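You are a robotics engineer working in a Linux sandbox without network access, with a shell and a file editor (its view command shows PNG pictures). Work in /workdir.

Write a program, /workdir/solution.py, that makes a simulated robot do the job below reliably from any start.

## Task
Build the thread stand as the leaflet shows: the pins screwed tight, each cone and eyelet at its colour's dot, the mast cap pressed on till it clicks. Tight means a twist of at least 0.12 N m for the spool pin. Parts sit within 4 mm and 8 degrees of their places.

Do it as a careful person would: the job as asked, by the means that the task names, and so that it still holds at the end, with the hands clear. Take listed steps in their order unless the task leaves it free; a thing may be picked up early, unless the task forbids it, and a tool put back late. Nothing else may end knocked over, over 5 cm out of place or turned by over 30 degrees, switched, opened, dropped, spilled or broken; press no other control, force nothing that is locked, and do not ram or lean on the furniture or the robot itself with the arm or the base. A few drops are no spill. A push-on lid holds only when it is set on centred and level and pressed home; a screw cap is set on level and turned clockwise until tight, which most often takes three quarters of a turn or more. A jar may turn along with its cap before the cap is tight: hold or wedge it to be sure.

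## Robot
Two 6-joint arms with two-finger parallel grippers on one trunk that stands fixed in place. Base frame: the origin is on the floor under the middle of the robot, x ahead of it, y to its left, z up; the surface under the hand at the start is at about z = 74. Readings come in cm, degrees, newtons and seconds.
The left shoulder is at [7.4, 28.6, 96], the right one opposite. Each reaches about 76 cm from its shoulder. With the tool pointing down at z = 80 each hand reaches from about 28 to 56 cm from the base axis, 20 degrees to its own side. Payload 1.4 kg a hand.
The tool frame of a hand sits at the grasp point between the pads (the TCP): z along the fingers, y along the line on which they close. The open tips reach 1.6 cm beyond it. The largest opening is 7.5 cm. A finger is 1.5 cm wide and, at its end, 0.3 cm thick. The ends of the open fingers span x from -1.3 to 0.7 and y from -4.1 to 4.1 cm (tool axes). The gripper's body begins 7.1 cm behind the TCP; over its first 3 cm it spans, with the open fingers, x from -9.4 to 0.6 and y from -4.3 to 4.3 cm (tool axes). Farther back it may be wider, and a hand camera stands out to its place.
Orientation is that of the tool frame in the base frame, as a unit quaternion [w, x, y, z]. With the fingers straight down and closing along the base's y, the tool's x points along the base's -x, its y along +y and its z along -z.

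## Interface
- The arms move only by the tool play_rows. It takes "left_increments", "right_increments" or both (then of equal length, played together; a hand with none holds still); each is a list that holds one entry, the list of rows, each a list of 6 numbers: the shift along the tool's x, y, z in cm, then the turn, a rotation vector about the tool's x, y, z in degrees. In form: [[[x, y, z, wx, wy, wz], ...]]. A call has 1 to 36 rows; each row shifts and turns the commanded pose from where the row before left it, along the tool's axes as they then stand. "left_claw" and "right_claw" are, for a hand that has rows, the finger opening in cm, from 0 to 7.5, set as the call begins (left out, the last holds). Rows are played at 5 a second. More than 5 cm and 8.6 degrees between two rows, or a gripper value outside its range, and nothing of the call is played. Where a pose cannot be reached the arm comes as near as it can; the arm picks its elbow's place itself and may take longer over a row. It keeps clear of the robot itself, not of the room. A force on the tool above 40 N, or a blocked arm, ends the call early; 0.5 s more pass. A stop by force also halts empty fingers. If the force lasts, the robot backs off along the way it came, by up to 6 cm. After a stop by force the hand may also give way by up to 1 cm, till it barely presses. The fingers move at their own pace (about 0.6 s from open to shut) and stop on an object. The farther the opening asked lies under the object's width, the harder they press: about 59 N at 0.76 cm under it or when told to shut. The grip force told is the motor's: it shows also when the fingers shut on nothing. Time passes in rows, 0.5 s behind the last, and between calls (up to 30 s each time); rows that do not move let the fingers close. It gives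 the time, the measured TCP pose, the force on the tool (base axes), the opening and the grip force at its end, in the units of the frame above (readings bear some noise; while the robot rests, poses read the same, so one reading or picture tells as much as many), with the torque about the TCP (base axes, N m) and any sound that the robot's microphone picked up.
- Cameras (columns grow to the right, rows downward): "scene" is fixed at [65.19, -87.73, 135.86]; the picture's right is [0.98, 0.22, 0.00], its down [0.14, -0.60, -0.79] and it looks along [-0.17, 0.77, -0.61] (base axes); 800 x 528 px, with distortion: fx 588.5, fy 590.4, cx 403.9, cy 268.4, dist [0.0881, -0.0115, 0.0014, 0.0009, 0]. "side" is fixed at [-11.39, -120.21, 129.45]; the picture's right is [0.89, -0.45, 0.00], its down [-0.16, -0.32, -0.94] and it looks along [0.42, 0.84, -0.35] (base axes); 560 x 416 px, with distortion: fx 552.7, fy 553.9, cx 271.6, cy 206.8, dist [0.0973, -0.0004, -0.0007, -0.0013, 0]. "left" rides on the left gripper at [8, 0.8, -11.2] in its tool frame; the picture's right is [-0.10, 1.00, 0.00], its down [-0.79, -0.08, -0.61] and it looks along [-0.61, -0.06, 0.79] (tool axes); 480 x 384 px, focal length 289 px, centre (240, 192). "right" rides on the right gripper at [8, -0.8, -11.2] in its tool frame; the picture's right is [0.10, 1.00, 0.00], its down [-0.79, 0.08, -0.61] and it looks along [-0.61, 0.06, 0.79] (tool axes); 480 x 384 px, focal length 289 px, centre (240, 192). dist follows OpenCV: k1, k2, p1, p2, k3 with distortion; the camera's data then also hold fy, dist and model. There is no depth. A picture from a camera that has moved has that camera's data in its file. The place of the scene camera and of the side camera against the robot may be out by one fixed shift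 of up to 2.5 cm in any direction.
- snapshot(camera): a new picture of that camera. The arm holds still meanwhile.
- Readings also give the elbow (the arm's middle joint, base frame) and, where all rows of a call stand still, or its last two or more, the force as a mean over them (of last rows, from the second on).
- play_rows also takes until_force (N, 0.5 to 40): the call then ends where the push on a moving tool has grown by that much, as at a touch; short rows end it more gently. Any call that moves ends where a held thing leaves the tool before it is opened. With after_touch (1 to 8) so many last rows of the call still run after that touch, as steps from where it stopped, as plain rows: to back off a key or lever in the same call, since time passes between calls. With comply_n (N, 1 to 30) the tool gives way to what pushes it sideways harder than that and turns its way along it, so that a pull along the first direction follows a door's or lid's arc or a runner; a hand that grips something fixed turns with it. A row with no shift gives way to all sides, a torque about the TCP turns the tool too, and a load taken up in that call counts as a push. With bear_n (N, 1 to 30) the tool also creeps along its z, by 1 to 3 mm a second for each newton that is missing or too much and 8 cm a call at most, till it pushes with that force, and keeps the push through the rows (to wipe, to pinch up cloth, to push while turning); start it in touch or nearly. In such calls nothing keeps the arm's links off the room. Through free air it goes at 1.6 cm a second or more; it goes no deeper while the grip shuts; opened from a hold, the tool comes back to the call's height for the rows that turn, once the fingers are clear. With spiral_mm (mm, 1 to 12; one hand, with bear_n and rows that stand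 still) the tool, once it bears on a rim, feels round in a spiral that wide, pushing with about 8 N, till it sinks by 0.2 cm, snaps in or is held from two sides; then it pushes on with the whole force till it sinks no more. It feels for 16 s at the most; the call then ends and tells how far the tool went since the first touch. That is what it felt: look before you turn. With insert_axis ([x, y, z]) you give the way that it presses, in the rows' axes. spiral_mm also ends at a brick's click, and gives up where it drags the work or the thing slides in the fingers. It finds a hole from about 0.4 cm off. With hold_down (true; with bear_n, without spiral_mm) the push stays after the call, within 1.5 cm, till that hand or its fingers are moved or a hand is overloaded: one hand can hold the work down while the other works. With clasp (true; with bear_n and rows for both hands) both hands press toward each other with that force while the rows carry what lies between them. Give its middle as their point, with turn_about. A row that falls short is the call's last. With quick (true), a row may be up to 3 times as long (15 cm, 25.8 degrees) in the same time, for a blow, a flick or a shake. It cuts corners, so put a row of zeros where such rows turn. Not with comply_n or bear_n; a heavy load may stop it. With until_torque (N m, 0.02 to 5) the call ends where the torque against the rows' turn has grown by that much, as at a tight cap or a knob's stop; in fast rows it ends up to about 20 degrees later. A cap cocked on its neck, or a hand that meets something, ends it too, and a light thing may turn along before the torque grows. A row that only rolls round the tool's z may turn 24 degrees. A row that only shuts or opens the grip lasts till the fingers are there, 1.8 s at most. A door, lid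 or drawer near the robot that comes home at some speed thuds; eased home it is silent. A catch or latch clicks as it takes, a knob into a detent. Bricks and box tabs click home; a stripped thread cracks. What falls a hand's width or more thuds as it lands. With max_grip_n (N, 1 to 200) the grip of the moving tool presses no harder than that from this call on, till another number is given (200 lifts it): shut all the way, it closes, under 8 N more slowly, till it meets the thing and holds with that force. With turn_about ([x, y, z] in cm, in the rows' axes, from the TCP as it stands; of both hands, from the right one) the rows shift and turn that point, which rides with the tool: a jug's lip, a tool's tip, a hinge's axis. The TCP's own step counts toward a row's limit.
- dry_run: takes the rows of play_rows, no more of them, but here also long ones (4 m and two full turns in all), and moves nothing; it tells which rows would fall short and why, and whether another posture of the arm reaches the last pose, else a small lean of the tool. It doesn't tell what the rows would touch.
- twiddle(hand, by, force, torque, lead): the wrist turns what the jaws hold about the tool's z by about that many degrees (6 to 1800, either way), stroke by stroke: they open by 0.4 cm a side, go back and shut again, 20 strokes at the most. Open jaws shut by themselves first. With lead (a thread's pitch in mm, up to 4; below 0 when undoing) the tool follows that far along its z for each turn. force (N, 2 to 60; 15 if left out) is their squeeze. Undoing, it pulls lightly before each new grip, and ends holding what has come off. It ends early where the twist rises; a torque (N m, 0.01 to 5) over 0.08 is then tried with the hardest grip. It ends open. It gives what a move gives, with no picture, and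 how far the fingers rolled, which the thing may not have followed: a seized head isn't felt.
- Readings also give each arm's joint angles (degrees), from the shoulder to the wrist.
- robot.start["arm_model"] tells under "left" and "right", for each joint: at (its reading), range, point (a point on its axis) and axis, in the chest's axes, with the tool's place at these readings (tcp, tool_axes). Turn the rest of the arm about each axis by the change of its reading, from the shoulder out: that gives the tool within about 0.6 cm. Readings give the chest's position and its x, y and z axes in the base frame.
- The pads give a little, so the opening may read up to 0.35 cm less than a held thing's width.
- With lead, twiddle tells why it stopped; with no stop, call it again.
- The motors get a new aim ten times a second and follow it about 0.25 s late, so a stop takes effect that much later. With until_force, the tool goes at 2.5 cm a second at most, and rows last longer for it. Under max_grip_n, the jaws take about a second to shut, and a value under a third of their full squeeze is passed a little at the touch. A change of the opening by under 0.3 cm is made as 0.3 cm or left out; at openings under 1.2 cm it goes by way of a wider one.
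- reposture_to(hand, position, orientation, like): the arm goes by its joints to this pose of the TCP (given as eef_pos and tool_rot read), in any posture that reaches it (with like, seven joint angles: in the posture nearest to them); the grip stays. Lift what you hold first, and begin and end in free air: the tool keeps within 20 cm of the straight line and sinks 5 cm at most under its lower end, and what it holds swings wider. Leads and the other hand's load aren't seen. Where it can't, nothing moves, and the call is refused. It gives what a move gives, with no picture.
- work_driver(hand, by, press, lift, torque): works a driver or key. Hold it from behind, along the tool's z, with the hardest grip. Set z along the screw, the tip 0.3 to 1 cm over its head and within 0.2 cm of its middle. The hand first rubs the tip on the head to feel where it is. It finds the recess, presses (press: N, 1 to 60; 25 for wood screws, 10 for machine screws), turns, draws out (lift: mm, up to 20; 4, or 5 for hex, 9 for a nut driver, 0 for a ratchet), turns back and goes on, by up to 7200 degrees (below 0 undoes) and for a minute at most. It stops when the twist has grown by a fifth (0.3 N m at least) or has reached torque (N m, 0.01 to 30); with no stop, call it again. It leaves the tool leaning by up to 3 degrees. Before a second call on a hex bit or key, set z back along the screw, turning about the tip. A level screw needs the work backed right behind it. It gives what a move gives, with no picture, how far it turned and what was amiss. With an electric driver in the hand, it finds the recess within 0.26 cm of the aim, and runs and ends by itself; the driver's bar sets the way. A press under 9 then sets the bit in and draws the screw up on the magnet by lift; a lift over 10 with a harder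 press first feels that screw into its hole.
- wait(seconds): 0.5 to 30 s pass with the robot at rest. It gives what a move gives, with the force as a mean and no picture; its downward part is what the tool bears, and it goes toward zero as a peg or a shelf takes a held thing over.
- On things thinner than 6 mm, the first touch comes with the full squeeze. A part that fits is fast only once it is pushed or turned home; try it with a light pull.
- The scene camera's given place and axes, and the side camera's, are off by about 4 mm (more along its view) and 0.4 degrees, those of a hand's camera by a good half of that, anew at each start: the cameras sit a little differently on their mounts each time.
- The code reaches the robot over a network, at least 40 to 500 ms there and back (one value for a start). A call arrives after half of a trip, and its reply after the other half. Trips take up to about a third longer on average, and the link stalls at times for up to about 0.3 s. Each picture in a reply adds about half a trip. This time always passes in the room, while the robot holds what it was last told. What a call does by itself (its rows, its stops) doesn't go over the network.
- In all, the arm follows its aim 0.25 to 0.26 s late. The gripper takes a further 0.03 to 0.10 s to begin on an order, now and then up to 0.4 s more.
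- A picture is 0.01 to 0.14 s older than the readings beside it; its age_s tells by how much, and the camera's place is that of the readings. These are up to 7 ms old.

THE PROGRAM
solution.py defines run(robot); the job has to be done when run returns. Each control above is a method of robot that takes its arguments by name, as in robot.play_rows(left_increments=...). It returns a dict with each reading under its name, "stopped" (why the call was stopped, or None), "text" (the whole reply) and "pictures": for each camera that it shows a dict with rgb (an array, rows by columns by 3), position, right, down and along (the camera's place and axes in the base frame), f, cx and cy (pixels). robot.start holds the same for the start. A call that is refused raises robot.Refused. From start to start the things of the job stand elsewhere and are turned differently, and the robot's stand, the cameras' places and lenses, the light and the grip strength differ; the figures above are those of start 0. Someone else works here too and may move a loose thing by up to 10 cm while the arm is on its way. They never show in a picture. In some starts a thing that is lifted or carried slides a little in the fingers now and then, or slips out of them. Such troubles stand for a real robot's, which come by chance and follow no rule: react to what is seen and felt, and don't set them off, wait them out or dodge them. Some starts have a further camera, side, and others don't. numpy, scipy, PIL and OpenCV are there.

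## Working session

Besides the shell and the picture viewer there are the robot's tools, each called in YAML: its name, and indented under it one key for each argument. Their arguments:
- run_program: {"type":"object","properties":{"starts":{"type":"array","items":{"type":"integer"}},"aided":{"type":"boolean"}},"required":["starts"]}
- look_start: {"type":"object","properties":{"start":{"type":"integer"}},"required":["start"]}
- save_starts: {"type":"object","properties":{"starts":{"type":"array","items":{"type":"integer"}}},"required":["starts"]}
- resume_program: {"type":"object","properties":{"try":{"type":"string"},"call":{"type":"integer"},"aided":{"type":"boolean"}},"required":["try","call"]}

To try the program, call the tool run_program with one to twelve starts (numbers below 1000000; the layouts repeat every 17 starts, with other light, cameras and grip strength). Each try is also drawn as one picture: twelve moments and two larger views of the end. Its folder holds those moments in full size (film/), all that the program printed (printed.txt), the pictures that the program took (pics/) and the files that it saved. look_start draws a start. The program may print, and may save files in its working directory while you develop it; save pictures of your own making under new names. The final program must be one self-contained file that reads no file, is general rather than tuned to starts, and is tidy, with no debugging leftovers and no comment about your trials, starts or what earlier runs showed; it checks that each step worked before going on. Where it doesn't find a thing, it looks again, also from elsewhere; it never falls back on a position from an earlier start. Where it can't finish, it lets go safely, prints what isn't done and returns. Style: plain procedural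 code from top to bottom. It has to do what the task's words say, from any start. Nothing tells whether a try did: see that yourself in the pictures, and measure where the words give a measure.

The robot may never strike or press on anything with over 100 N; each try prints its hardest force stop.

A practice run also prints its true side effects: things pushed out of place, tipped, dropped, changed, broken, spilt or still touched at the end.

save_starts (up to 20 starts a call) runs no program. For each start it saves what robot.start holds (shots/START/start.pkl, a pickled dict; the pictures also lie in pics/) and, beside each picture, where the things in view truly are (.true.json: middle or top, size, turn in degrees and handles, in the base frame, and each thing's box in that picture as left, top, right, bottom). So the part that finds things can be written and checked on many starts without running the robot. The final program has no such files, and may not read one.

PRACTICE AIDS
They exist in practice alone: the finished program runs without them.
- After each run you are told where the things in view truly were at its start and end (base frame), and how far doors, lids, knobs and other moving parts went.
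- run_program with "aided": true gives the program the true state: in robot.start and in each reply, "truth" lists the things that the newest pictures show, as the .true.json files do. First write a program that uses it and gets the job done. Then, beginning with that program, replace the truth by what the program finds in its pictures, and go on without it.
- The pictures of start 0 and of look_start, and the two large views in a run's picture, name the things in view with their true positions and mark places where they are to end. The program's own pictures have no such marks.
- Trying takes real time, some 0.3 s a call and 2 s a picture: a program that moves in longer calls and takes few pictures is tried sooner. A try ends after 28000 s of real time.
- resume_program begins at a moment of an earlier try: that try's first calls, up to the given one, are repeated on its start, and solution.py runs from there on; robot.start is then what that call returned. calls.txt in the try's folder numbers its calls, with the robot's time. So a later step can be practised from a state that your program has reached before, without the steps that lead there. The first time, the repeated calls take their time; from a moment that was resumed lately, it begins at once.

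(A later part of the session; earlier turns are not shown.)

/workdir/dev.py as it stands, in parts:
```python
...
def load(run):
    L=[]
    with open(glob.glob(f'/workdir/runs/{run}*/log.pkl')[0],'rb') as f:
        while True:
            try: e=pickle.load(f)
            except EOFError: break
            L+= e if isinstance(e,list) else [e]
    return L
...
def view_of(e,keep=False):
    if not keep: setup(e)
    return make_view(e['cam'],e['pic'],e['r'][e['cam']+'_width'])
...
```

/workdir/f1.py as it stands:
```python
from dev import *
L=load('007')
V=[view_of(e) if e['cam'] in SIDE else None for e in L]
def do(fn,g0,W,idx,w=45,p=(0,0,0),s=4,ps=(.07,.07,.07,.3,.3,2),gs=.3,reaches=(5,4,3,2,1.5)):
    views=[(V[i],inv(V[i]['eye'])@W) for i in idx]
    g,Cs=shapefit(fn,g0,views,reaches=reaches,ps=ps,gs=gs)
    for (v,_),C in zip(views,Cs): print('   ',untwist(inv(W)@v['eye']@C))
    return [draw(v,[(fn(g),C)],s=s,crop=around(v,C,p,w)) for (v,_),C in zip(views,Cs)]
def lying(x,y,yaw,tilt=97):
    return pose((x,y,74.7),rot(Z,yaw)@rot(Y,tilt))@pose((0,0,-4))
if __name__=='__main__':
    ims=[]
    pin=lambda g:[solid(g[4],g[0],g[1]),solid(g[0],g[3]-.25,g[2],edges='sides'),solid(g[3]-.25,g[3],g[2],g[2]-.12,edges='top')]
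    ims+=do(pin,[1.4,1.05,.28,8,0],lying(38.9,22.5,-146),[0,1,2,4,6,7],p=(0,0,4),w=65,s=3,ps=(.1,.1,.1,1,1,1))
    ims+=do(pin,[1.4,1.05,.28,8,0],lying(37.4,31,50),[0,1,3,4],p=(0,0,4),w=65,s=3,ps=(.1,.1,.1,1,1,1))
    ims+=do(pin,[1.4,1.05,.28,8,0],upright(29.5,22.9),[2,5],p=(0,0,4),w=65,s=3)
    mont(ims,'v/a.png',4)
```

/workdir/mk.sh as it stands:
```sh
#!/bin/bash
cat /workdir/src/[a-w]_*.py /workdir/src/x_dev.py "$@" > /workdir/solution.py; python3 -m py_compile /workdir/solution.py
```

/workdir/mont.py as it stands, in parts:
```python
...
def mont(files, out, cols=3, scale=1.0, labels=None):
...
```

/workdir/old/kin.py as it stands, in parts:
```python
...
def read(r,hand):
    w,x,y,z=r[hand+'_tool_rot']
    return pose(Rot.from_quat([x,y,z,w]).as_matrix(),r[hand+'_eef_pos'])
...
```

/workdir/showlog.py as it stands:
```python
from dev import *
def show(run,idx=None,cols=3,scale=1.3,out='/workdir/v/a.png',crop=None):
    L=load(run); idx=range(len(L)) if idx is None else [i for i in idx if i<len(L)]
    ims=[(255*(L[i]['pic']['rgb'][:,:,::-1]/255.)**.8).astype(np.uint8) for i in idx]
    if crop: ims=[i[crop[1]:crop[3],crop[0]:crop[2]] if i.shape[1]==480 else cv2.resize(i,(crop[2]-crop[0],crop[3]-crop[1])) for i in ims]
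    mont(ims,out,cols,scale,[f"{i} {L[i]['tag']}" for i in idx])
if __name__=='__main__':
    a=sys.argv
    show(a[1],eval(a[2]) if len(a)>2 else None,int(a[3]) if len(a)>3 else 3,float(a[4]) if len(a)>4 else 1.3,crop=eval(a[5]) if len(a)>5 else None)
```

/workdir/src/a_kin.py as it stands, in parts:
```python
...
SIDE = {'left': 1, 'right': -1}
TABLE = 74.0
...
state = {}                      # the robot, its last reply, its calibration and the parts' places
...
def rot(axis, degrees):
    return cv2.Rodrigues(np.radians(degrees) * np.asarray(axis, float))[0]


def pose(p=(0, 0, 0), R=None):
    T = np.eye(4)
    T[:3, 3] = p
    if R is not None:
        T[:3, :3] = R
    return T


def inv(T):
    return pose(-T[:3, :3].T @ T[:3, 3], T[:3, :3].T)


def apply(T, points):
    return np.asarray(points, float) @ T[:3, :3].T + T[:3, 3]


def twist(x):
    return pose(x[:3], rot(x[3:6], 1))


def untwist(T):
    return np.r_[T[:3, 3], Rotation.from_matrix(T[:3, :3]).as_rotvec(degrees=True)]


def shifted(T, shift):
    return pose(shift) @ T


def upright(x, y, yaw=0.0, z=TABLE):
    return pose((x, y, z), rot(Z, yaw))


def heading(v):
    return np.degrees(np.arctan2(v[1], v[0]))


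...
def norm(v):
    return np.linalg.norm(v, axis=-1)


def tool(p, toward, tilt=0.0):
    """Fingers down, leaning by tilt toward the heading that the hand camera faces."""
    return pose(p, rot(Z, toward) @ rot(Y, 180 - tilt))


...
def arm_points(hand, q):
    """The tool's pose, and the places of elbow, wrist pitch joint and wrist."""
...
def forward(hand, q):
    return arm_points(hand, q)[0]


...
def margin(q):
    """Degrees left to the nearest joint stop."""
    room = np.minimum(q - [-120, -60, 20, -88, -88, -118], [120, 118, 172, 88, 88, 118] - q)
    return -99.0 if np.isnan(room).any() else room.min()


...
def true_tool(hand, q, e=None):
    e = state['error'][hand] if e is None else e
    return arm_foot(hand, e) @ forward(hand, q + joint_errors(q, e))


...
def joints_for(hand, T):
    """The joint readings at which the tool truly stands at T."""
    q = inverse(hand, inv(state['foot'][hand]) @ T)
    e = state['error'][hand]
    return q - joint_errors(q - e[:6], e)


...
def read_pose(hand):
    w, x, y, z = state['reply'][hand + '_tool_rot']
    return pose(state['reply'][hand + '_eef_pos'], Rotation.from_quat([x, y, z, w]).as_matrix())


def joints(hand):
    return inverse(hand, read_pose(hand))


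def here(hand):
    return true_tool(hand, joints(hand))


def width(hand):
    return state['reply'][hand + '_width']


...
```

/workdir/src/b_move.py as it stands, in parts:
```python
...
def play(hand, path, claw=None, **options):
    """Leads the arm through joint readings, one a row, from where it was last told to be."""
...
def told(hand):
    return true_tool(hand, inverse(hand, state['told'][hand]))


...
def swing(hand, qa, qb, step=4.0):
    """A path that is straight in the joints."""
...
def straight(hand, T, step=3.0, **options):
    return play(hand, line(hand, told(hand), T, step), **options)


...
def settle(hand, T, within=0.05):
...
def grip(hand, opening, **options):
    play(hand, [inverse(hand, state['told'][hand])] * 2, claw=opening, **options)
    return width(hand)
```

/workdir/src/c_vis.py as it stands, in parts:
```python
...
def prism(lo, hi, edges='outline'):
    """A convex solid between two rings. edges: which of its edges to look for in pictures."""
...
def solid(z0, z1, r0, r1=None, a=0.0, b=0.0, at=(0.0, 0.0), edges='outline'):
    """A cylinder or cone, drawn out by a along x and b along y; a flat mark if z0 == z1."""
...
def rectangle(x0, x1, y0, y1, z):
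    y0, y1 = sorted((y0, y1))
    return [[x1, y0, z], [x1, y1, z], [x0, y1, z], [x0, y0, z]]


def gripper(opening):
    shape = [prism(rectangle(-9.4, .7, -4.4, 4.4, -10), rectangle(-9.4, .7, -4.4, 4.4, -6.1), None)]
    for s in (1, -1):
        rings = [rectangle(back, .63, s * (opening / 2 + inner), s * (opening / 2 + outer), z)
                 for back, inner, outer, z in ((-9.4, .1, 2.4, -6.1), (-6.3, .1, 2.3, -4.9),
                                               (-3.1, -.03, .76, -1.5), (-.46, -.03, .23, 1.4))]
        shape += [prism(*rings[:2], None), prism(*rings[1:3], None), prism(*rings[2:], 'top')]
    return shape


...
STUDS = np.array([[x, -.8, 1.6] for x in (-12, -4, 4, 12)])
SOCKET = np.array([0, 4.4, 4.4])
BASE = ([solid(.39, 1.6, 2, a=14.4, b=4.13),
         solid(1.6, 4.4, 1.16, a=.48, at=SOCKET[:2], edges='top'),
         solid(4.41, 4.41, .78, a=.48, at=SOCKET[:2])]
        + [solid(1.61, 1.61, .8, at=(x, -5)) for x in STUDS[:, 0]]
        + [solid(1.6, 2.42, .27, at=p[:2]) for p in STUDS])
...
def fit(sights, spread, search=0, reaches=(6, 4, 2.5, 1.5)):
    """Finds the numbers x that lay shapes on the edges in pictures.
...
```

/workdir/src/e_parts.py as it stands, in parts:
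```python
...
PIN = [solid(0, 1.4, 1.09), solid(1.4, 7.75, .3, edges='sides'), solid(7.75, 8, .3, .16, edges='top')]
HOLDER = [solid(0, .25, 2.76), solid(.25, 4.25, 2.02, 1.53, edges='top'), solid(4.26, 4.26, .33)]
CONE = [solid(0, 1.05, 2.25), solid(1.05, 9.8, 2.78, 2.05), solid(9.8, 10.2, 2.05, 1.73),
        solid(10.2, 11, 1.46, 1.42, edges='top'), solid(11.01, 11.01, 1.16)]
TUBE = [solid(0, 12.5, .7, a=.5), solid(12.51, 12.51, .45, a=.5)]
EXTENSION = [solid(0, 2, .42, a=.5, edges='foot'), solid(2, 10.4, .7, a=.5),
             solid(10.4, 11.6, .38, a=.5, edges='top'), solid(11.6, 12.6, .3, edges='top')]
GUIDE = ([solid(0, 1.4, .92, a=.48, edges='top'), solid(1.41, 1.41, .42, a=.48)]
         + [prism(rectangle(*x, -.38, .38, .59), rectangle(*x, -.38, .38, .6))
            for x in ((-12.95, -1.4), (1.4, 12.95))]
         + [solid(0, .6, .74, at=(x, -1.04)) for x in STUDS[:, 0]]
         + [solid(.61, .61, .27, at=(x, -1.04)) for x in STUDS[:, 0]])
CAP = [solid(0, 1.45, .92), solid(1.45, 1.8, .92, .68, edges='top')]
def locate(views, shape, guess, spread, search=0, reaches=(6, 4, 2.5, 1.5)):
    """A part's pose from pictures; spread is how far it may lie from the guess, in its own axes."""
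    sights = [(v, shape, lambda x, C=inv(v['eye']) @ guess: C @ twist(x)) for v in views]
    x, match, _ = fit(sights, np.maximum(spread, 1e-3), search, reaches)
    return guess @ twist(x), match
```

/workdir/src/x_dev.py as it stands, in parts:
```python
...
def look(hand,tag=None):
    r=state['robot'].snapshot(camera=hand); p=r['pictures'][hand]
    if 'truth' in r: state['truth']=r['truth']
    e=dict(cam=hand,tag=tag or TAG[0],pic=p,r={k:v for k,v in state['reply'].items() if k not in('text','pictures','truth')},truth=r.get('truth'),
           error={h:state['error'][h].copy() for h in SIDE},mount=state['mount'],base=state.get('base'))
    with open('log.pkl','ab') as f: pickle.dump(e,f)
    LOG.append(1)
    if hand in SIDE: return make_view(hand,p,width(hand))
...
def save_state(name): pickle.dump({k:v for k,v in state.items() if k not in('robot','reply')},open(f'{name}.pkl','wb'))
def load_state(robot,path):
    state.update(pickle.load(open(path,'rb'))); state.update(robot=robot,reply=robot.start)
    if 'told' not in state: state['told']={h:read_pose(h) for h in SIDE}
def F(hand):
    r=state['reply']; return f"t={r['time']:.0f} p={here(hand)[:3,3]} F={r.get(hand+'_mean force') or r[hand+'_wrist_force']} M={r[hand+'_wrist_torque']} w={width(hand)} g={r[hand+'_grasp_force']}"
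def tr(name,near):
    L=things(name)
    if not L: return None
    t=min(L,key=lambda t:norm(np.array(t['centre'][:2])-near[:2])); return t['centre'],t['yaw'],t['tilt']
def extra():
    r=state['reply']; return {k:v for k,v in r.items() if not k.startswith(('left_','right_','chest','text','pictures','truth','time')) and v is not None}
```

View /workdir/v/a.png

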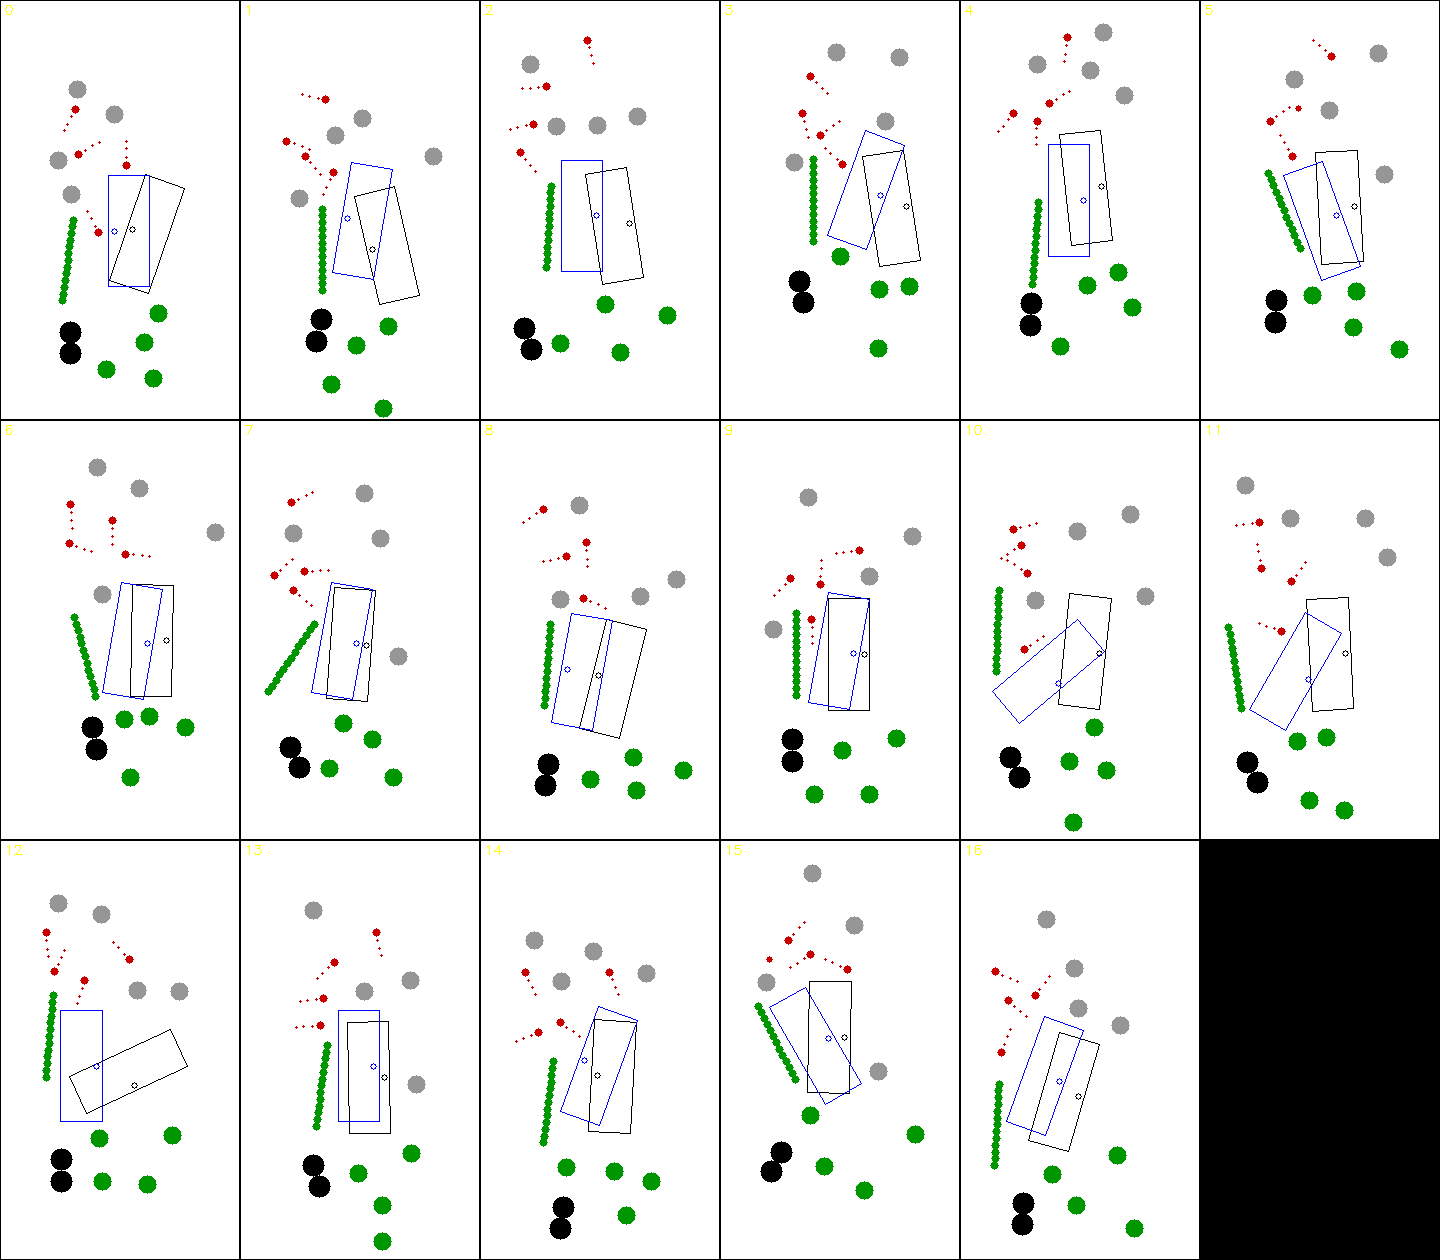

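```bash
cd /workdir && cat >> src/e_parts.py <<'EOF'


def skin(shape):
    """Points about a centimetre apart on a shape's sides and tops."""
    points = []
    for s in shape:
        lo, hi = s['lo'], s['hi']
        rings = [hi + (lo - hi) * t for t in np.linspace(0, 1, int(hi[0, 2] - lo[0, 2]) + 2)]
        rings += [hi + (hi.mean(0) - hi) * t for t in np.linspace(0, 1, 8)]
        points += [r + (np.roll(r, -1, 0) - r) * t for r in rings for t in np.linspace(0, 1, 30)]
    points = np.concatenate(points)
    return points[np.unique(np.round(points / .9), axis=0, return_index=True)[1]]


def grasp(height, toward, tilt, depth, across, cost=0.0, along=0.0):
    """A way to hold a part: at a height on its axis, so deep along the fingers, so wide."""
    G = tool((along, 0, height), toward, tilt) @ pose((.4 * max(1 - depth, 0), 0, -depth))
    return dict(pose=G, across=across, cost=cost)


RACK = [box(-6.2, 6.2, -2.6, 2.6, 0, .8)] + [solid(.8, 3, 1.25, a=.5, at=(x, 0)) for x in (-3.2, 3.2)]
SHAPES = dict(base=BASE, pin=PIN, holder=HOLDER, cone=CONE, tube=TUBE, extension=EXTENSION,
              guide=GUIDE, cap=CAP, rack=RACK)
SKINS = {kind: skin(shape) for kind, shape in SHAPES.items()}
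ROUND = range(0, 360, 15)
SPINS = dict(base=[0], pin=ROUND, holder=ROUND, cone=ROUND, tube=[0, 180], extension=[0, 180],
             guide=[0], cap=ROUND)
NUT_GRASPS = [grasp(.75 + t / 130, 0, t, 1, 2.15, t / 15) for t in (0, 10, 20, 30, 40)]
GRASPS = dict(
    base=[grasp(3.2, a, t, .6, 2.3, abs(t) / 60) for a in (0, 180) for t in range(-10, 51, 10)]
    + [grasp(3.2, a, t, .6, 3.25, .5 + abs(t) / 60) for a in (90, 270) for t in range(-10, 51, 10)],
    holder=[grasp(2.6, 0, t, .4, 3.5, abs(t - 25) / 40) for t in range(-5, 56, 10)],
    cone=[grasp(8, 0, t, -.4, 4.4, abs(t - 45) / 40) for t in range(5, 76, 10)],
    tube=[grasp(9.5, a, t, 0, w, c + abs(t - 45) / 40)
          for a, w, c in ((0, 1.4, 0), (90, 2.4, 3)) for t in range(5, 76, 10)],
    extension=[grasp(7.5, a, t, 0, w, c + abs(t - 50) / 40)
               for a, w, c in ((0, 1.4, 0), (90, 2.4, 3)) for t in range(5, 76, 10)],
    guide=[grasp(.8 + t / 150, a, t, 1, 1.84, abs(t - 25) / 40) for a in (0, 180) for t in range(-10, 46, 5)],
    cap=[grasp(.85 + t / 150, 0, t, 1, 1.84, abs(t - 25) / 40) for t in range(0, 46, 5)])
EOF
python3 - <<'EOF'
s=open('/workdir/src/c_vis.py').read()
s=s.replace('''def gripper(opening):
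    shape = [prism(rectangle(-9.4, .7, -4.4, 4.4, -10), rectangle(-9.4, .7, -4.4, 4.4, -6.1), None)]''','''def box(x0, x1, y0, y1, z0, z1, edges='outline'):
    return prism(rectangle(x0, x1, y0, y1, z0), rectangle(x0, x1, y0, y1, z1), edges)


def gripper(opening, tip=1.4):
    shape = [box(-9.4, .7, -4.4, 4.4, -10, -6.1, None)]''').replace("(-.46, -.03, .23, 1.4))]","(-1.73 + .907 * tip, -.03, .49 - .186 * tip, tip))]")
open('/workdir/src/c_vis.py','w').write(s)
EOF
cat > src/f_plan.py <<'EOF'


# ---------------------------------------------------------------- keeping clear

BACK = 5.5                      # how far short of a part the open fingers stop for a look


def surroundings(*but):
    return np.concatenate([apply(part['pose'], SKINS[part['kind']]) for part in state['parts']
                           if not any(part is other for other in but)])


def hand_body(opening, kind=None, held=None):
    """Boxes round the hand without its very tips, its camera, and the part that it holds."""
    solids = gripper(opening, .5) + [box(-8, -.8, -3.6, 3.6, -19, -10), box(0, 8, -1.5, 1.5, -14, -11.4),
                                     box(7.8, 10.5, -2.1, 2.1, -13.8, -10.9)]
    frames = [np.eye(4)] * len(solids)
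    if kind:
        solids.append(box(*np.c_[SKINS[kind].min(0), SKINS[kind].max(0)].ravel()))
        frames.append(held)
    return (np.array([s['planes'] @ inv(T) for s, T in zip(solids, frames)]),
            np.array([apply(T, np.r_[s['lo'], s['hi']]) for s, T in zip(solids, frames)]))


def lowest(hand, q, body):
    return apply(true_tool(hand, q), body[1])[..., 2].min()


def gaps(hand, q, body, points):
    """How far each piece of the hand and the arm stays from the points and from the table."""
    planes, corners = body
    T = true_tool(hand, q)
    _, elbow, bend, wrist = arm_points(hand, q)
    balls = np.array([wrist, bend, .75 * bend + .25 * elbow, .5 * bend + .5 * elbow])
    near = np.r_[points[norm(points - (T[:3, 3] + wrist) / 2) < 24], [[0, 0, 0]]]
    inside = planes[..., :3] @ apply(inv(T), near).T + planes[..., 3:]
    return np.r_[np.minimum(inside.max(1).min(1), apply(T, corners)[..., 2].min(1) - TABLE),
                 norm(near - balls[:, None]).min(1) - 4.5]


def awkwardness(hand, T):
    q = joints_for(hand, T)
    room = margin(q)
    return np.inf if room < 1.5 else 6 / room + (q[4] / 60) ** 2 + (q[5] / 130) ** 2


def crowding(hand, T, body, points):
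    d = gaps(hand, joints_for(hand, T), body, points)
    return np.inf if d.min() < .3 else (np.maximum(2 - d, 0) ** 2).sum()


def best_end(hand, options, rise, body, points):
    """Of (tool pose, cost) options for taking or setting down, the number and cost of the best."""
    def way(T):
        return [T, shifted(T, rise * Z), T @ pose(-BACK * Z), T @ pose(-BACK / 2 * Z)]
    first = np.array([cost + awkwardness(hand, T) if abs(T[2, 1]) < .1 else np.inf for T, cost in options])
    best = None, np.inf
    for i in np.argsort(first):
        if first[i] >= best[1]:
            break
        poses = way(options[i][0])
        cost = first[i] + .5 * max(awkwardness(hand, T) for T in poses[1:3])
        for T in poses:
            cost += .5 * crowding(hand, T, body, points) if cost < best[1] else 0
        if cost < best[1]:
            best = i, cost
    return best


def plan_move(part, places, rise, hands=SIDE, grasps=None, spins=None):
    """The best hand and grasp to bring a part to one of the (pose, cost) places, or None."""
    kind, points = part['kind'], surroundings(part)
    turns = [pose(R=rot(Z, a)) for a in SPINS[kind]]
    ends = [(P @ turn, cost) for P, cost in places for turn in turns[::spins or 1]]
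    best = dict(cost=np.inf)
    for hand in hands:
        for g in sorted(grasps or GRASPS[kind], key=lambda g: g['cost']):
            starts = [(part['pose'] @ turn @ g['pose'], g['cost']) for turn in turns]
            i, taking = best_end(hand, starts, lift_of(part), hand_body(g['across'] + 2), points)
            if taking < best['cost']:
                j, setting = best_end(hand, [(P @ g['pose'], cost) for P, cost in ends], rise,
                                      hand_body(g['across'] + 1.2), points)
                if taking + setting < best['cost']:
                    best = dict(cost=taking + setting, hand=hand, grasp=g, turn=turns[i], place=ends[j][0])
    return best if 'hand' in best else None


def lift_of(part):
    return 4.0 if part['kind'] in ('tube', 'extension') else 2.5


def raised(hand, q, body):
    """The posture with the shoulder drawn back till the hand passes over the loose parts."""
    while lowest(hand, q, body) < TABLE + 13 and q[1] > -40:
        q = q + [0, -2, .7, 0, 0, 0]
    return q


def route(hand, goal, body, points):
    """A path of joint readings that passes over and between the parts."""
    start = joints(hand)
    random = np.random.default_rng(0)
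    (a, room_a), (b, room_b) = ((forward(hand, q)[:3, 3], gaps(hand, q, body, points).min())
                                for q in (start, goal))
    best = -np.inf, None
    for attempt in range(-1 if norm(a - b) < 10 else 0, 80):
        vias = [raised(hand, q, body) for q in (start, goal)] if attempt >= 0 else []
        if attempt > 0:
            vias.insert(1, np.mean(vias, 0))
            vias = [q + min(attempt / 20, 1.5) * size * random.normal([0, -6, 6, 0, 0, 0], [6, 6, 9, 8, 5, 5])
                    for q, size in zip(vias, (1, 1.5, 1))]
        if any(margin(q) < 1 for q in vias):
            continue
        stops = [start] + vias + [goal]
        path = [q for p, r in zip(stops, stops[1:]) if norm(p - r) > 0 for q in swing(hand, p, r, 3)]
        spare = 0
        for q in path:
            p = forward(hand, q)[:3, 3]
            wanted = min(2.5, room_a + .15 * norm(p - a), room_b + .15 * norm(p - b))
            spare = min(spare, gaps(hand, q, body, points).min() - wanted)
            if spare < best[0]:
                break
        best = max(best, (spare, path), key=lambda option: option[0])
        if best[0] > -.3:
            break
    return best[1]


def travel(hand, T, part=None, claw=None):
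    """Goes to a pose by a clear way, with the part that the hand holds, if any."""
    body = hand_body(max(width(hand), claw or 0), *((part['kind'], part['held']) if part else ()))
    state['told'][hand] = read_pose(hand)
    return play(hand, route(hand, joints_for(hand, T), body, surroundings(part)), claw)
EOF
cat >> src/x_dev.py <<'EOF'
def parts_from_truth(truth):
    P=[]
    for t in truth:
        n=t['name'].split()[-1]; x,y,z=t['centre']
        W=pose((x,y,z),rot(Z,t['yaw'])@rot(Y,t['tilt']))@pose((0,.4*(n=='guide'),-t['size'][2]/2))
        P.append(dict(kind=n,pose=W))
    return P
def nearest(kind,p): return min((q for q in state['parts'] if q['kind']==kind),key=lambda q:norm(q['pose'][:2,3]-np.array(p)[:2]))
def add_rack():
    a,b=nearest('tube',(0,0))['pose'],nearest('extension',(0,0))['pose']
    state['parts'].append(dict(kind='rack',pose=upright(*(a[:2,3]+b[:2,3])/2,heading(a[:,0]))))
def sound(): return {k:v for k,v in extra().items() if 'allow' not in k}
EOF
cat > src/t8.py <<'EOF'
def take(part,plan,force=200):
    h,g=plan['hand'],plan['grasp']; G=plan['turn']@g['pose']
    print(part['kind'],h,'cost',round(plan['cost'],1),'q',joints_for(h,part['pose']@G),joints_for(h,plan['place']@g['pose']))
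    travel(h,part['pose']@G@pose(-BACK*Z),claw=g['across']+2)
    v=look(h,part['kind']+' pre'); W,m=locate([v],SHAPES[part['kind']],part['pose'],[.5,.5,.05,0,0,3*(len(SPINS[part['kind']])<3)],search=6)
    print(' seen',untwist(inv(part['pose'])@W),round(m,2)); part['pose']=W
    straight(h,W@G,step=1); settle(h,W@G,.1); part['held']=inv(here(h))@W@plan['turn']; grip(h,0,max_grip_n=force); print(' ',F(h))
    straight(h,shifted(told(h),lift_of(part)*Z),step=1); print(' ',F(h))
def inhand(h,part):
    v=look(h,part['kind']+' held'); T=true_tool(h,v['q']); C=inv(v['eye'])@T
    x,m,_=fit([(v,SHAPES[part['kind']],lambda x:C@twist(x)@part['held'])],[.2,.1,.2,.5,2,.5],search=4)
    print(' held',x,round(m,2)); part['held']=twist(x)@part['held']; return v
def put(part,plan,rise,levels):
    h=plan['hand']; P=plan['place']
    travel(h,shifted(P,rise*Z)@inv(part['held']),part); v=inhand(h,part)
    T=P@inv(part['held']); settle(h,shifted(T,rise*Z))
    for z in levels:
        straight(h,shifted(T,z*Z),step=.4); print('  ',z,(here(h)@part['held'])[:3,3]-P[:3,3],F(h).split(']',1)[1],sound())
    look(h,'down'); grip(h,plan['grasp']['across']+1.2); part['pose']=P
    straight(h,told(h)@pose(-BACK*Z),step=1); look(h,'after')
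def run(robot):
    load_state(robot,'/workdir/runs/011_start15/s.pkl'); state['told']={k:read_pose(k) for k in SIDE}
    state['parts']=parts_from_truth(state['truth0']); add_rack(); state['parts'].append(dict(kind='cap',pose=upright(29.9,-21.5)))
    B=nearest('base',(0,0))['pose']=state['base']; S=B@pose(STUDS[0]); nearest('pin',(29.5,22.9))['pose']=S
    grip('left',4); straight('left',shifted(told('left'),9*Z))
    p=nearest('holder',(54.6,32.9)); t0=time.process_time(); plan=plan_move(p,[(S,0)],9); print(time.process_time()-t0)
    take(p,plan); put(p,plan,9,[7.5,6,4.5,3.8,3.2,2,1,.3,0,-.3]); print(tr('cone holder',S[:3,3]))
    travel('left',tool((27,40,99),10,8))
    p=nearest('cone',(57.4,-45.2)); plan=plan_move(p,[(shifted(S,.3*Z),0)],9)
    take(p,plan,20); put(p,plan,9,[6,4,3,2,1,.5,0,-.3]); print(tr('thread cone',S[:3,3]))
    save_state('s')
EOF
./mk.sh src/t8.py; tail -1 runs/011_start15/calls.txt
```

```text
160 320.4 s play_rows
```

resume_program:
  try: "011_start15"
  call: 160
  aided: true

```text
start 15: the program ran to its end; ended at 400 s after 53 calls; force stops 0; side effects: none; picture: runs/012_start15/film.png
truly, at the start (base frame, cm): thread stand base middle [47.2, 0.0, 76.2], turned -91.0 degrees; cone holder middle [61.5, -10.2, 76.2], turned -152.0 degrees; thread cone middle [57.4, -45.2, 79.5], turned 27.0 degrees; cone holder middle [28.7, 16.1, 76.2], turned 18.0 degrees; thread cone middle [45.6, -37.9, 79.5], turned -11.0 degrees; cone holder middle [42.3, 48.1, 76.2], turned 10.0 degrees; thread cone middle [72.4, -28.5, 79.5], turned 56.0 degrees; cone holder middle [54.6, 32.9, 76.2], turned 2.0 degrees; thread cone middle [41.5, -23.0, 79.5], turned 24.0 degrees; mast tube middle [33.2, -34.0, 81.0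], turned -119.0 degrees; mast extension middle [30.2, -39.6, 81.1], turned -119.0 degrees; thread guide middle [31.7, -1.7, 74.7], turned -63.0 degrees; spool pin middle [49.5, 21.3, 74.7], turned 157.0 degrees; spool pin middle [38.9, 22.5, 74.7], turned -146.0 degrees; spool pin middle [29.5, 22.9, 78.0], turned -109.0 degrees; spool pin middle [37.4, 31.0, 74.7], turned 50.0 degrees
truly, at the end (base frame, cm): thread stand base middle [47.2, 0.0, 76.2], turned -91.0 degrees; cone holder middle [61.5, -10.2, 76.2], turned -152.0 degrees; thread cone middle [46.7, 12.0, 82.8], turned 74.0 degrees; cone holder middle [28.7, 16.1, 76.2], turned 18.0 degrees; thread cone middle [45.6, -37.9, 79.5], turned -11.0 degrees; cone holder middle [42.3, 48.1, 76.2], turned 10.0 degrees; thread cone middle [72.4, -28.5, 79.5], turned 56.0 degrees; cone holder middle [46.7, 12.0, 79.2], turned -34.0 degrees; thread cone middle [41.5, -23.0, 79.5], turned 24.0 degrees; mast tube middle [33.2, -34.0, 81.0], turned -119.0 degrees; mast extension middle [30.2, -39.6, 81.1], turned -119.0 degrees; thread guide middle [31.7, -1.7, 74.7], turned -63.0 degrees; spool pin middle [49.5, 21.3, 74.7], turned 157.0 degrees; spool pin middle [38.9, 22.5, 74.7], turned -146.0 degrees; spool pin middle [46.7, 12.0, 79.6], turned -116.0 degrees; spool pin middle [37.4, 31.0, 74.7], turned 50.0 degrees
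0.10728680200000007
holder left cost 0.8 q [ 3.74 45.53 91.58 17.18  1.65  3.5 ] [-23.14  36.27 104.1   14.12   4.86   9.09]
 seen [ 0.26  0.09 -0.    0.    0.    0.  ] 0.66
  t=332 p=[54.46 33.   76.84] F=[-1.52, -0.12, 0.64] M=[-0.03, 0.0, 0.01] w=3.49 g=54.0
  t=333 p=[54.41 33.04 79.22] F=[6.6, 0.2, -3.5] M=[0.01, -0.06, 0.01] w=3.49 g=53.9
 held [ 0.22  0.06 -0.17 -0.1   0.16  0.03] 0.5
   7.5 [-0.06  0.12  7.54]  F=[0.4, -0.4, 1.1] M=[0.0, 0.06, 0.03] w=3.49 g=54.1 {}
   6 [-0.06  0.11  6.07]  F=[-0.8, -0.4, 1.1] M=[0.01, 0.03, -0.02] w=3.49 g=53.6 {}
   4.5 [-0.03  0.15  4.59]  F=[0.4, -0.6, 1.4] M=[0.03, 0.04, 0.05] w=3.49 g=53.9 {}
   3.8 [-0.06  0.2   3.75]  F=[-0.1, -0.4, 1.2] M=[0.03, 0.07, 0.03] w=3.49 g=54.1 {}
   3.2 [-0.01  0.17  3.23]  F=[-0.6, -0.5, 0.9] M=[-0.03, 0.05, 0.02] w=3.49 g=54.2 {}
   2 [-0.08  0.13  1.98]  F=[-3.5, 0.6, 1.0] M=[0.0, 0.08, 0.02] w=3.49 g=54.2 {}
   1 [-0.09  0.2   1.34]  F=[-2.3, 0.3, 10.5] M=[0.07, 0.17, -0.01] w=3.49 g=53.8 {}
   0.3 [-0.15  0.18  1.19]  F=[-3.4, 1.9, 22.2] M=[0.07, 0.22, 0.0] w=3.49 g=54.3 {}
   0 [-0.13  0.19  1.11]  F=[-11.7, 4.5, 27.8] M=[-0.02, 0.01, -0.03] w=3.49 g=53.7 {}
   -0.3 [-0.24  0.25  0.82]  F=[-8.5, 3.8, 28.3] M=[0.18, 0.08, -0.03] w=3.49 g=54.0 {}
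([46.7, 12.0, 79.2], -32.0, 0)
cone right cost 0.4 q [-19.13  40.88  97.7   -2.65 -11.58 -11.75] [46.17 47.45 80.2   6.79  0.81  2.3 ]
 seen [ 0.09 -0.19  0.07 -0.    0.   -0.  ] 0.8
  t=370 p=[ 57.37 -45.33  81.31] F=[-0.69, 0.25, 0.57] M=[-0.03, -0.1, -0.01] w=4.63 g=15.9
  t=372 p=[ 57.26 -45.34  83.54] F=[0.3, -0.8, -2.6] M=[0.0, -0.06, 0.03] w=4.63 g=16.1
 held [-0.18 -0.02 -0.12  0.06 -0.24 -0.04] 0.87
   6 [0.07 0.05 6.24]  F=[-3.9, -4.2, -1.2] M=[0.05, -0.02, -0.04] w=4.63 g=16.1 {}
   4 [0.16 0.12 4.08]  F=[-4.7, -6.2, -0.4] M=[0.04, -0.02, -0.02] w=4.63 g=16.9 {}
   3 [0.09 0.15 3.16]  F=[-6.6, -7.0, -0.5] M=[0.0, -0.02, 0.09] w=4.63 g=16.5 {}
   2 [0.1  0.08 2.13]  F=[-1.7, -1.7, 0.6] M=[0.0, 0.02, -0.03] w=4.63 g=15.8 {}
   1 [0.11 0.18 1.38]  F=[-1.2, -1.4, 5.3] M=[-0.09, 0.09, 0.05] w=4.63 g=16.2 {}
   0.5 [0.11 0.19 1.26]  F=[-2.0, -2.6, 12.8] M=[-0.08, 0.08, 0.05] w=4.63 g=16.0 {}
   0 [0.2  0.15 1.12]  F=[-6.2, -5.4, 15.2] M=[-0.1, 0.12, 0.01] w=4.64 g=16.7 {}
   -0.3 [0.33 0.25 1.01]  F=[-9.6, -10.2, 17.4] M=[-0.13, 0.21, 0.05] w=4.64 g=17.3 {}
([46.7, 12.0, 82.8], 74.0, 0)
```

```bash
cd /workdir; head -22 runs/012_start15/printed.txt | cut -c1-220
```

```text
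0.10728680200000007
holder left cost 0.8 q [ 3.74 45.53 91.58 17.18  1.65  3.5 ] [-23.14  36.27 104.1   14.12   4.86   9.09]
 seen [ 0.26  0.09 -0.    0.    0.    0.  ] 0.66
  t=332 p=[54.46 33.   76.84] F=[-1.52, -0.12, 0.64] M=[-0.03, 0.0, 0.01] w=3.49 g=54.0
  t=333 p=[54.41 33.04 79.22] F=[6.6, 0.2, -3.5] M=[0.01, -0.06, 0.01] w=3.49 g=53.9
 held [ 0.22  0.06 -0.17 -0.1   0.16  0.03] 0.5
   7.5 [-0.06  0.12  7.54]  F=[0.4, -0.4, 1.1] M=[0.0, 0.06, 0.03] w=3.49 g=54.1 {}
   6 [-0.06  0.11  6.07]  F=[-0.8, -0.4, 1.1] M=[0.01, 0.03, -0.02] w=3.49 g=53.6 {}
   4.5 [-0.03  0.15  4.59]  F=[0.4, -0.6, 1.4] M=[0.03, 0.04, 0.05] w=3.49 g=53.9 {}
   3.8 [-0.06  0.2   3.75]  F=[-0.1, -0.4, 1.2] M=[0.03, 0.07, 0.03] w=3.49 g=54.1 {}
   3.2 [-0.01  0.17  3.23]  F=[-0.6, -0.5, 0.9] M=[-0.03, 0.05, 0.02] w=3.49 g=54.2 {}
   2 [-0.08  0.13  1.98]  F=[-3.5, 0.6, 1.0] M=[0.0, 0.08, 0.02] w=3.49 g=54.2 {}
   1 [-0.09  0.2   1.34]  F=[-2.3, 0.3, 10.5] M=[0.07, 0.17, -0.01] w=3.49 g=53.8 {}
   0.3 [-0.15  0.18  1.19]  F=[-3.4, 1.9, 22.2] M=[0.07, 0.22, 0.0] w=3.49 g=54.3 {}
   0 [-0.13  0.19  1.11]  F=[-11.7, 4.5, 27.8] M=[-0.02, 0.01, -0.03] w=3.49 g=53.7 {}
   -0.3 [-0.24  0.25  0.82]  F=[-8.5, 3.8, 28.3] M=[0.18, 0.08, -0.03] w=3.49 g=54.0 {}
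([46.7, 12.0, 79.2], -32.0, 0)
cone right cost 0.4 q [-19.13  40.88  97.7   -2.65 -11.58 -11.75] [46.17 47.45 80.2   6.79  0.81  2.3 ]
 seen [ 0.09 -0.19  0.07 -0.    0.   -0.  ] 0.8
  t=370 p=[ 57.37 -45.33  81.31] F=[-0.69, 0.25, 0.57] M=[-0.03, -0.1, -0.01] w=4.63 g=15.9
  t=372 p=[ 57.26 -45.34  83.54] F=[0.3, -0.8, -2.6] M=[0.0, -0.06, 0.03] w=4.63 g=16.1
 held [-0.18 -0.02 -0.12  0.06 -0.24 -0.04] 0.87
```

```bash
cd /workdir && python3 showlog.py 012 "range(8)" 4 1.5 "(80,0,400,300)"
```

```text
(no output)
```

View /workdir/v/a.png

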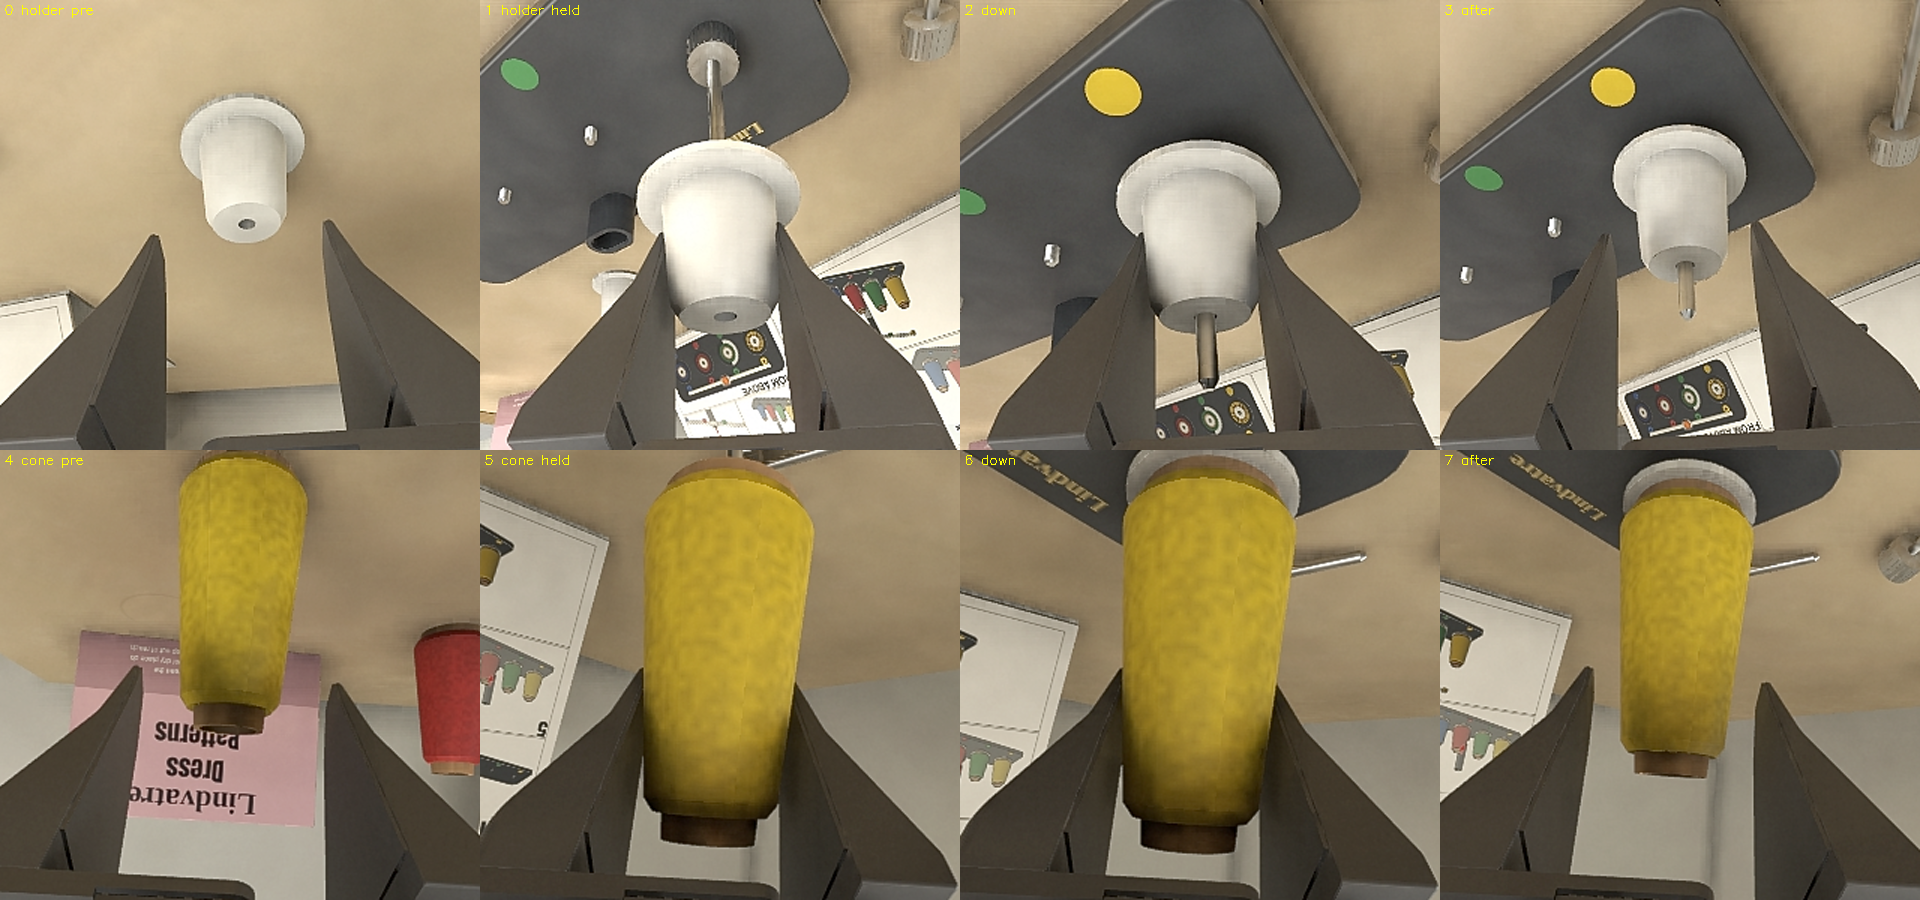

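```bash
cd /workdir && cat > f2.py <<'EOF'
import f1
from f1 import *
L2=load('012'); n=len(V); V.extend(view_of(e) for e in L2[:4])
ims=[]
holder=lambda g:[solid(0,g[0],g[1]),solid(g[0],g[2],g[3],g[4],edges='sides'),solid(g[2],g[6],g[4],g[7],edges='top'),solid(g[6]+.01,g[6]+.01,g[5])]
g0=[.3,2.7,3.7,1.93,1.65,.36,4.4,1.35]
for W,idx in ((upright(46.7,12,0,77),[n+2,n+3]),(upright(54.6,32.9),[n,0,4,9]),(upright(42.3,48.1),[8,9])):
  ims+=do(holder,g0,W,idx,p=(0,0,2),w=70,s=3,ps=(.15,.15,.15,.2,.2,1),reaches=(5,4,3,2,1.5),gs=.05)
mont(ims,'v/a.png',4)
EOF
python3 f2.py
cat > src/t9.py <<'EOF'
def run(robot):
    load_state(robot,'/workdir/runs/012_start15/s.pkl'); state['told']={k:read_pose(k) for k in SIDE}
    B=state['base']; M=B@pose(SOCKET)
    p=nearest('tube',(0,0)); plan=plan_move(p,[(shifted(M,-2.8*Z),0)],4,['right'])
    take(p,plan); put(p,plan,4,[2.9,2.3,1.5,.8,.3,0,-.3,-.6]); t=tr('mast tube',M[:3,3]); print(t)
    P=p['pose']; P[2,3]=t[0][2]-6.25
    p=nearest('extension',(0,0)); plan=plan_move(p,[(shifted(P,10.5*Z),0)],3.5,['right'])
    take(p,plan); put(p,plan,3.5,[2.2,1.6,1,.5,0,-.4,-.8]); t=tr('mast extension',M[:3,3]); print(t,tr('thread stand base',M[:3,3]))
    p['pose'][2,3]=t[0][2]-6.3
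    save_state('s')
EOF
sed -n '1,/^def run/p' src/t8.py | head -n -1 > src/tlib.py; ./mk.sh src/tlib.py src/t9.py; tail -1 runs/012_start15/calls.txt
```

```text
g [0.33 2.76 3.7  1.94 1.68 0.37 4.37 1.37] med res [0.63 0.1 ]
    [ 0.16 -0.05  0.03 -0.    0.01  0.05]
    [-0.02  0.21  0.13  0.04 -0.07 -0.  ]
g [0.22 2.74 3.71 1.96 1.68 0.33 4.23 1.38] med res [0.14 0.11 0.2  0.25]
    [ 0.14  0.1   0.14  0.07  0.03 -0.05]
    [ 0.03 -0.05  0.09 -0.01  0.02  0.  ]
    [ 0.12 -0.05  0.09  0.01  0.06  0.04]
    [ 0.16  0.07 -0.02  0.03  0.04 -0.01]
g [0.27 2.76 3.71 1.95 1.69 0.34 4.3  1.35] med res [0.15 0.26]
    [-0.06  0.06  0.06 -0.02 -0.02 -0.  ]
    [ 0.13  0.13 -0.02  0.03  0.06  0.03]
213 399.6 s snapshot
```

resume_program:
  try: "012_start15"
  call: 213
  aided: true

```text
start 15: the program ran to its end; ended at 465 s after 47 calls; force stops 0; side effects: none; picture: runs/013_start15/film.png
truly, at the start (base frame, cm): thread stand base middle [47.2, 0.0, 76.2], turned -91.0 degrees; cone holder middle [61.5, -10.2, 76.2], turned -152.0 degrees; thread cone middle [57.4, -45.2, 79.5], turned 27.0 degrees; cone holder middle [28.7, 16.1, 76.2], turned 18.0 degrees; thread cone middle [45.6, -37.9, 79.5], turned -11.0 degrees; cone holder middle [42.3, 48.1, 76.2], turned 10.0 degrees; thread cone middle [72.4, -28.5, 79.5], turned 56.0 degrees; cone holder middle [54.6, 32.9, 76.2], turned 2.0 degrees; thread cone middle [41.5, -23.0, 79.5], turned 24.0 degrees; mast tube middle [33.2, -34.0, 81.0], turned -119.0 degrees; mast extension middle [30.2, -39.6, 81.1], turned -119.0 degrees; thread guide middle [31.7, -1.7, 74.7], turned -63.0 degrees; spool pin middle [49.5, 21.3, 74.7], turned 157.0 degrees; spool pin middle [38.9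, 22.5, 74.7], turned -146.0 degrees; spool pin middle [29.5, 22.9, 78.0], turned -109.0 degrees; spool pin middle [37.4, 31.0, 74.7], turned 50.0 degrees
truly, at the end (base frame, cm): thread stand base middle [47.2, 0.0, 76.2], turned -91.0 degrees; cone holder middle [61.5, -10.2, 76.2], turned -152.0 degrees; thread cone middle [46.7, 12.0, 82.8], turned 74.0 degrees; cone holder middle [28.7, 16.1, 76.2], turned 18.0 degrees; thread cone middle [45.6, -37.9, 79.5], turned -11.0 degrees; cone holder middle [42.3, 48.1, 76.2], turned 10.0 degrees; thread cone middle [72.4, -28.5, 79.5], turned 56.0 degrees; cone holder middle [46.7, 12.0, 79.2], turned -34.0 degrees; thread cone middle [41.5, -23.0, 79.5], turned 24.0 degrees; mast tube middle [51.6, -0.1, 81.8], turned -91.0 degrees; mast extension middle [51.6, -0.1, 92.0], turned -91.0 degrees; thread guide middle [31.7, -1.7, 74.7], turned -63.0 degrees; spool pin middle [49.5, 21.3, 74.7], turned 157.0 degrees; spool pin middle [38.9, 22.5, 74.7], turned -146.0 degrees; spool pin middle [46.7, 12.0, 79.6], turned -116.0 degrees; spool pin middle [37.4, 31.0, 74.7], turned 50.0 degrees
tube right cost 2.6 q [-21.43   5.98 133.45  35.18 -34.89 -80.79] [ 27.33  55.79  54.05  51.21 -31.29 -56.12]
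 seen [ 0.14  0.13 -0.   -0.    0.    0.05] 0.5
  t=412 p=[ 33.06 -34.53  83.99] F=[0.1, 0.1, -0.09] M=[-0.02, -0.03, -0.02] w=1.33 g=54.1
  t=413 p=[ 33.08 -34.54  87.84] F=[0.2, 0.5, -2.8] M=[0.0, -0.03, 0.0] w=1.33 g=54.2
 held [-0.05  0.04 -0.01 -0.1  -0.4   0.05] 0.91
   2.9 [-0.07 -0.1   2.86]  F=[-1.3, -0.3, -0.8] M=[-0.02, 0.03, 0.03] w=1.33 g=53.9 {}
   2.3 [ 0.04 -0.01  2.47]  F=[2.6, 0.8, 0.4] M=[0.02, 0.03, -0.01] w=1.33 g=54.5 {}
   1.5 [0.06 0.05 1.74]  F=[-2.2, -1.2, 0.0] M=[0.02, 0.03, 0.01] w=1.33 g=54.0 {}
   0.8 [0.03 0.01 0.99]  F=[8.6, 4.3, -1.3] M=[0.19, -0.14, -0.02] w=1.33 g=53.9 {}
   0.3 [ 0.02 -0.01  0.45]  F=[-10.4, -4.2, -1.5] M=[0.03, -0.02, 0.04] w=1.33 g=53.8 {}
   0 [0.07 0.   0.15]  F=[-10.7, -4.6, -1.1] M=[0.05, -0.08, 0.01] w=1.33 g=54.0 {}
   -0.3 [-0.01  0.07  0.04]  F=[6.4, 2.2, 3.6] M=[-0.08, 0.03, -0.01] w=1.33 g=53.9 {}
   -0.6 [-0.1   0.18 -0.03]  F=[5.5, 1.4, 6.4] M=[-0.13, 0.07, 0.02] w=1.33 g=53.8 {}
([51.6, -0.1, 81.8], -92.0, 0)
extension right cost 4.6 q [-19.33  -9.41 157.87  -3.31   5.45   7.79] [37.08 45.28 54.82 50.86 20.01 33.32]
 seen [ 0.18  0.35  0.01  0.   -0.    0.06] 0.68
  t=444 p=[ 30.18 -39.78  82.1 ] F=[-0.25, -0.36, 0.11] M=[0.03, -0.03, 0.0] w=2.3 g=54.0
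  t=446 p=[ 29.97 -39.76  85.95] F=[0.3, 0.0, -2.5] M=[-0.05, -0.06, 0.0] w=2.3 g=54.2
 held [ 0.07  0.05 -0.04 -0.09  0.23  0.05] 0.62
   2.2 [ 0.   -0.1   2.11]  F=[3.9, 2.6, 1.9] M=[-0.04, 0.09, 0.01] w=2.3 g=54.2 {}
   1.6 [0.21 0.01 1.96]  F=[-3.1, -3.4, 2.1] M=[0.02, 0.11, -0.05] w=2.3 g=53.9 {}
   1 [ 0.41 -0.04  1.9 ]  F=[2.9, 4.1, 10.9] M=[-0.13, 0.27, 0.0] w=2.3 g=53.9 {}
   0.5 [ 0.49 -0.09  1.81]  F=[-1.6, 2.1, 13.5] M=[-0.17, 0.35, -0.02] w=2.3 g=53.8 {}
   0 [ 0.52 -0.08  1.71]  F=[-3.8, 0.3, 17.6] M=[-0.21, 0.46, -0.04] w=2.3 g=54.4 {}
   -0.4 [ 0.69 -0.07  1.62]  F=[-4.5, 0.1, 20.4] M=[-0.22, 0.51, -0.04] w=2.3 g=54.3 {}
   -0.8 [1.55 0.06 1.27]  F=[-1.9, -0.6, 6.0] M=[-0.03, 0.03, -0.02] w=2.3 g=54.0 {}
([51.6, -0.1, 92.0], -91.0, 0) ([47.2, 0.0, 76.2], -91.0, 0)
```

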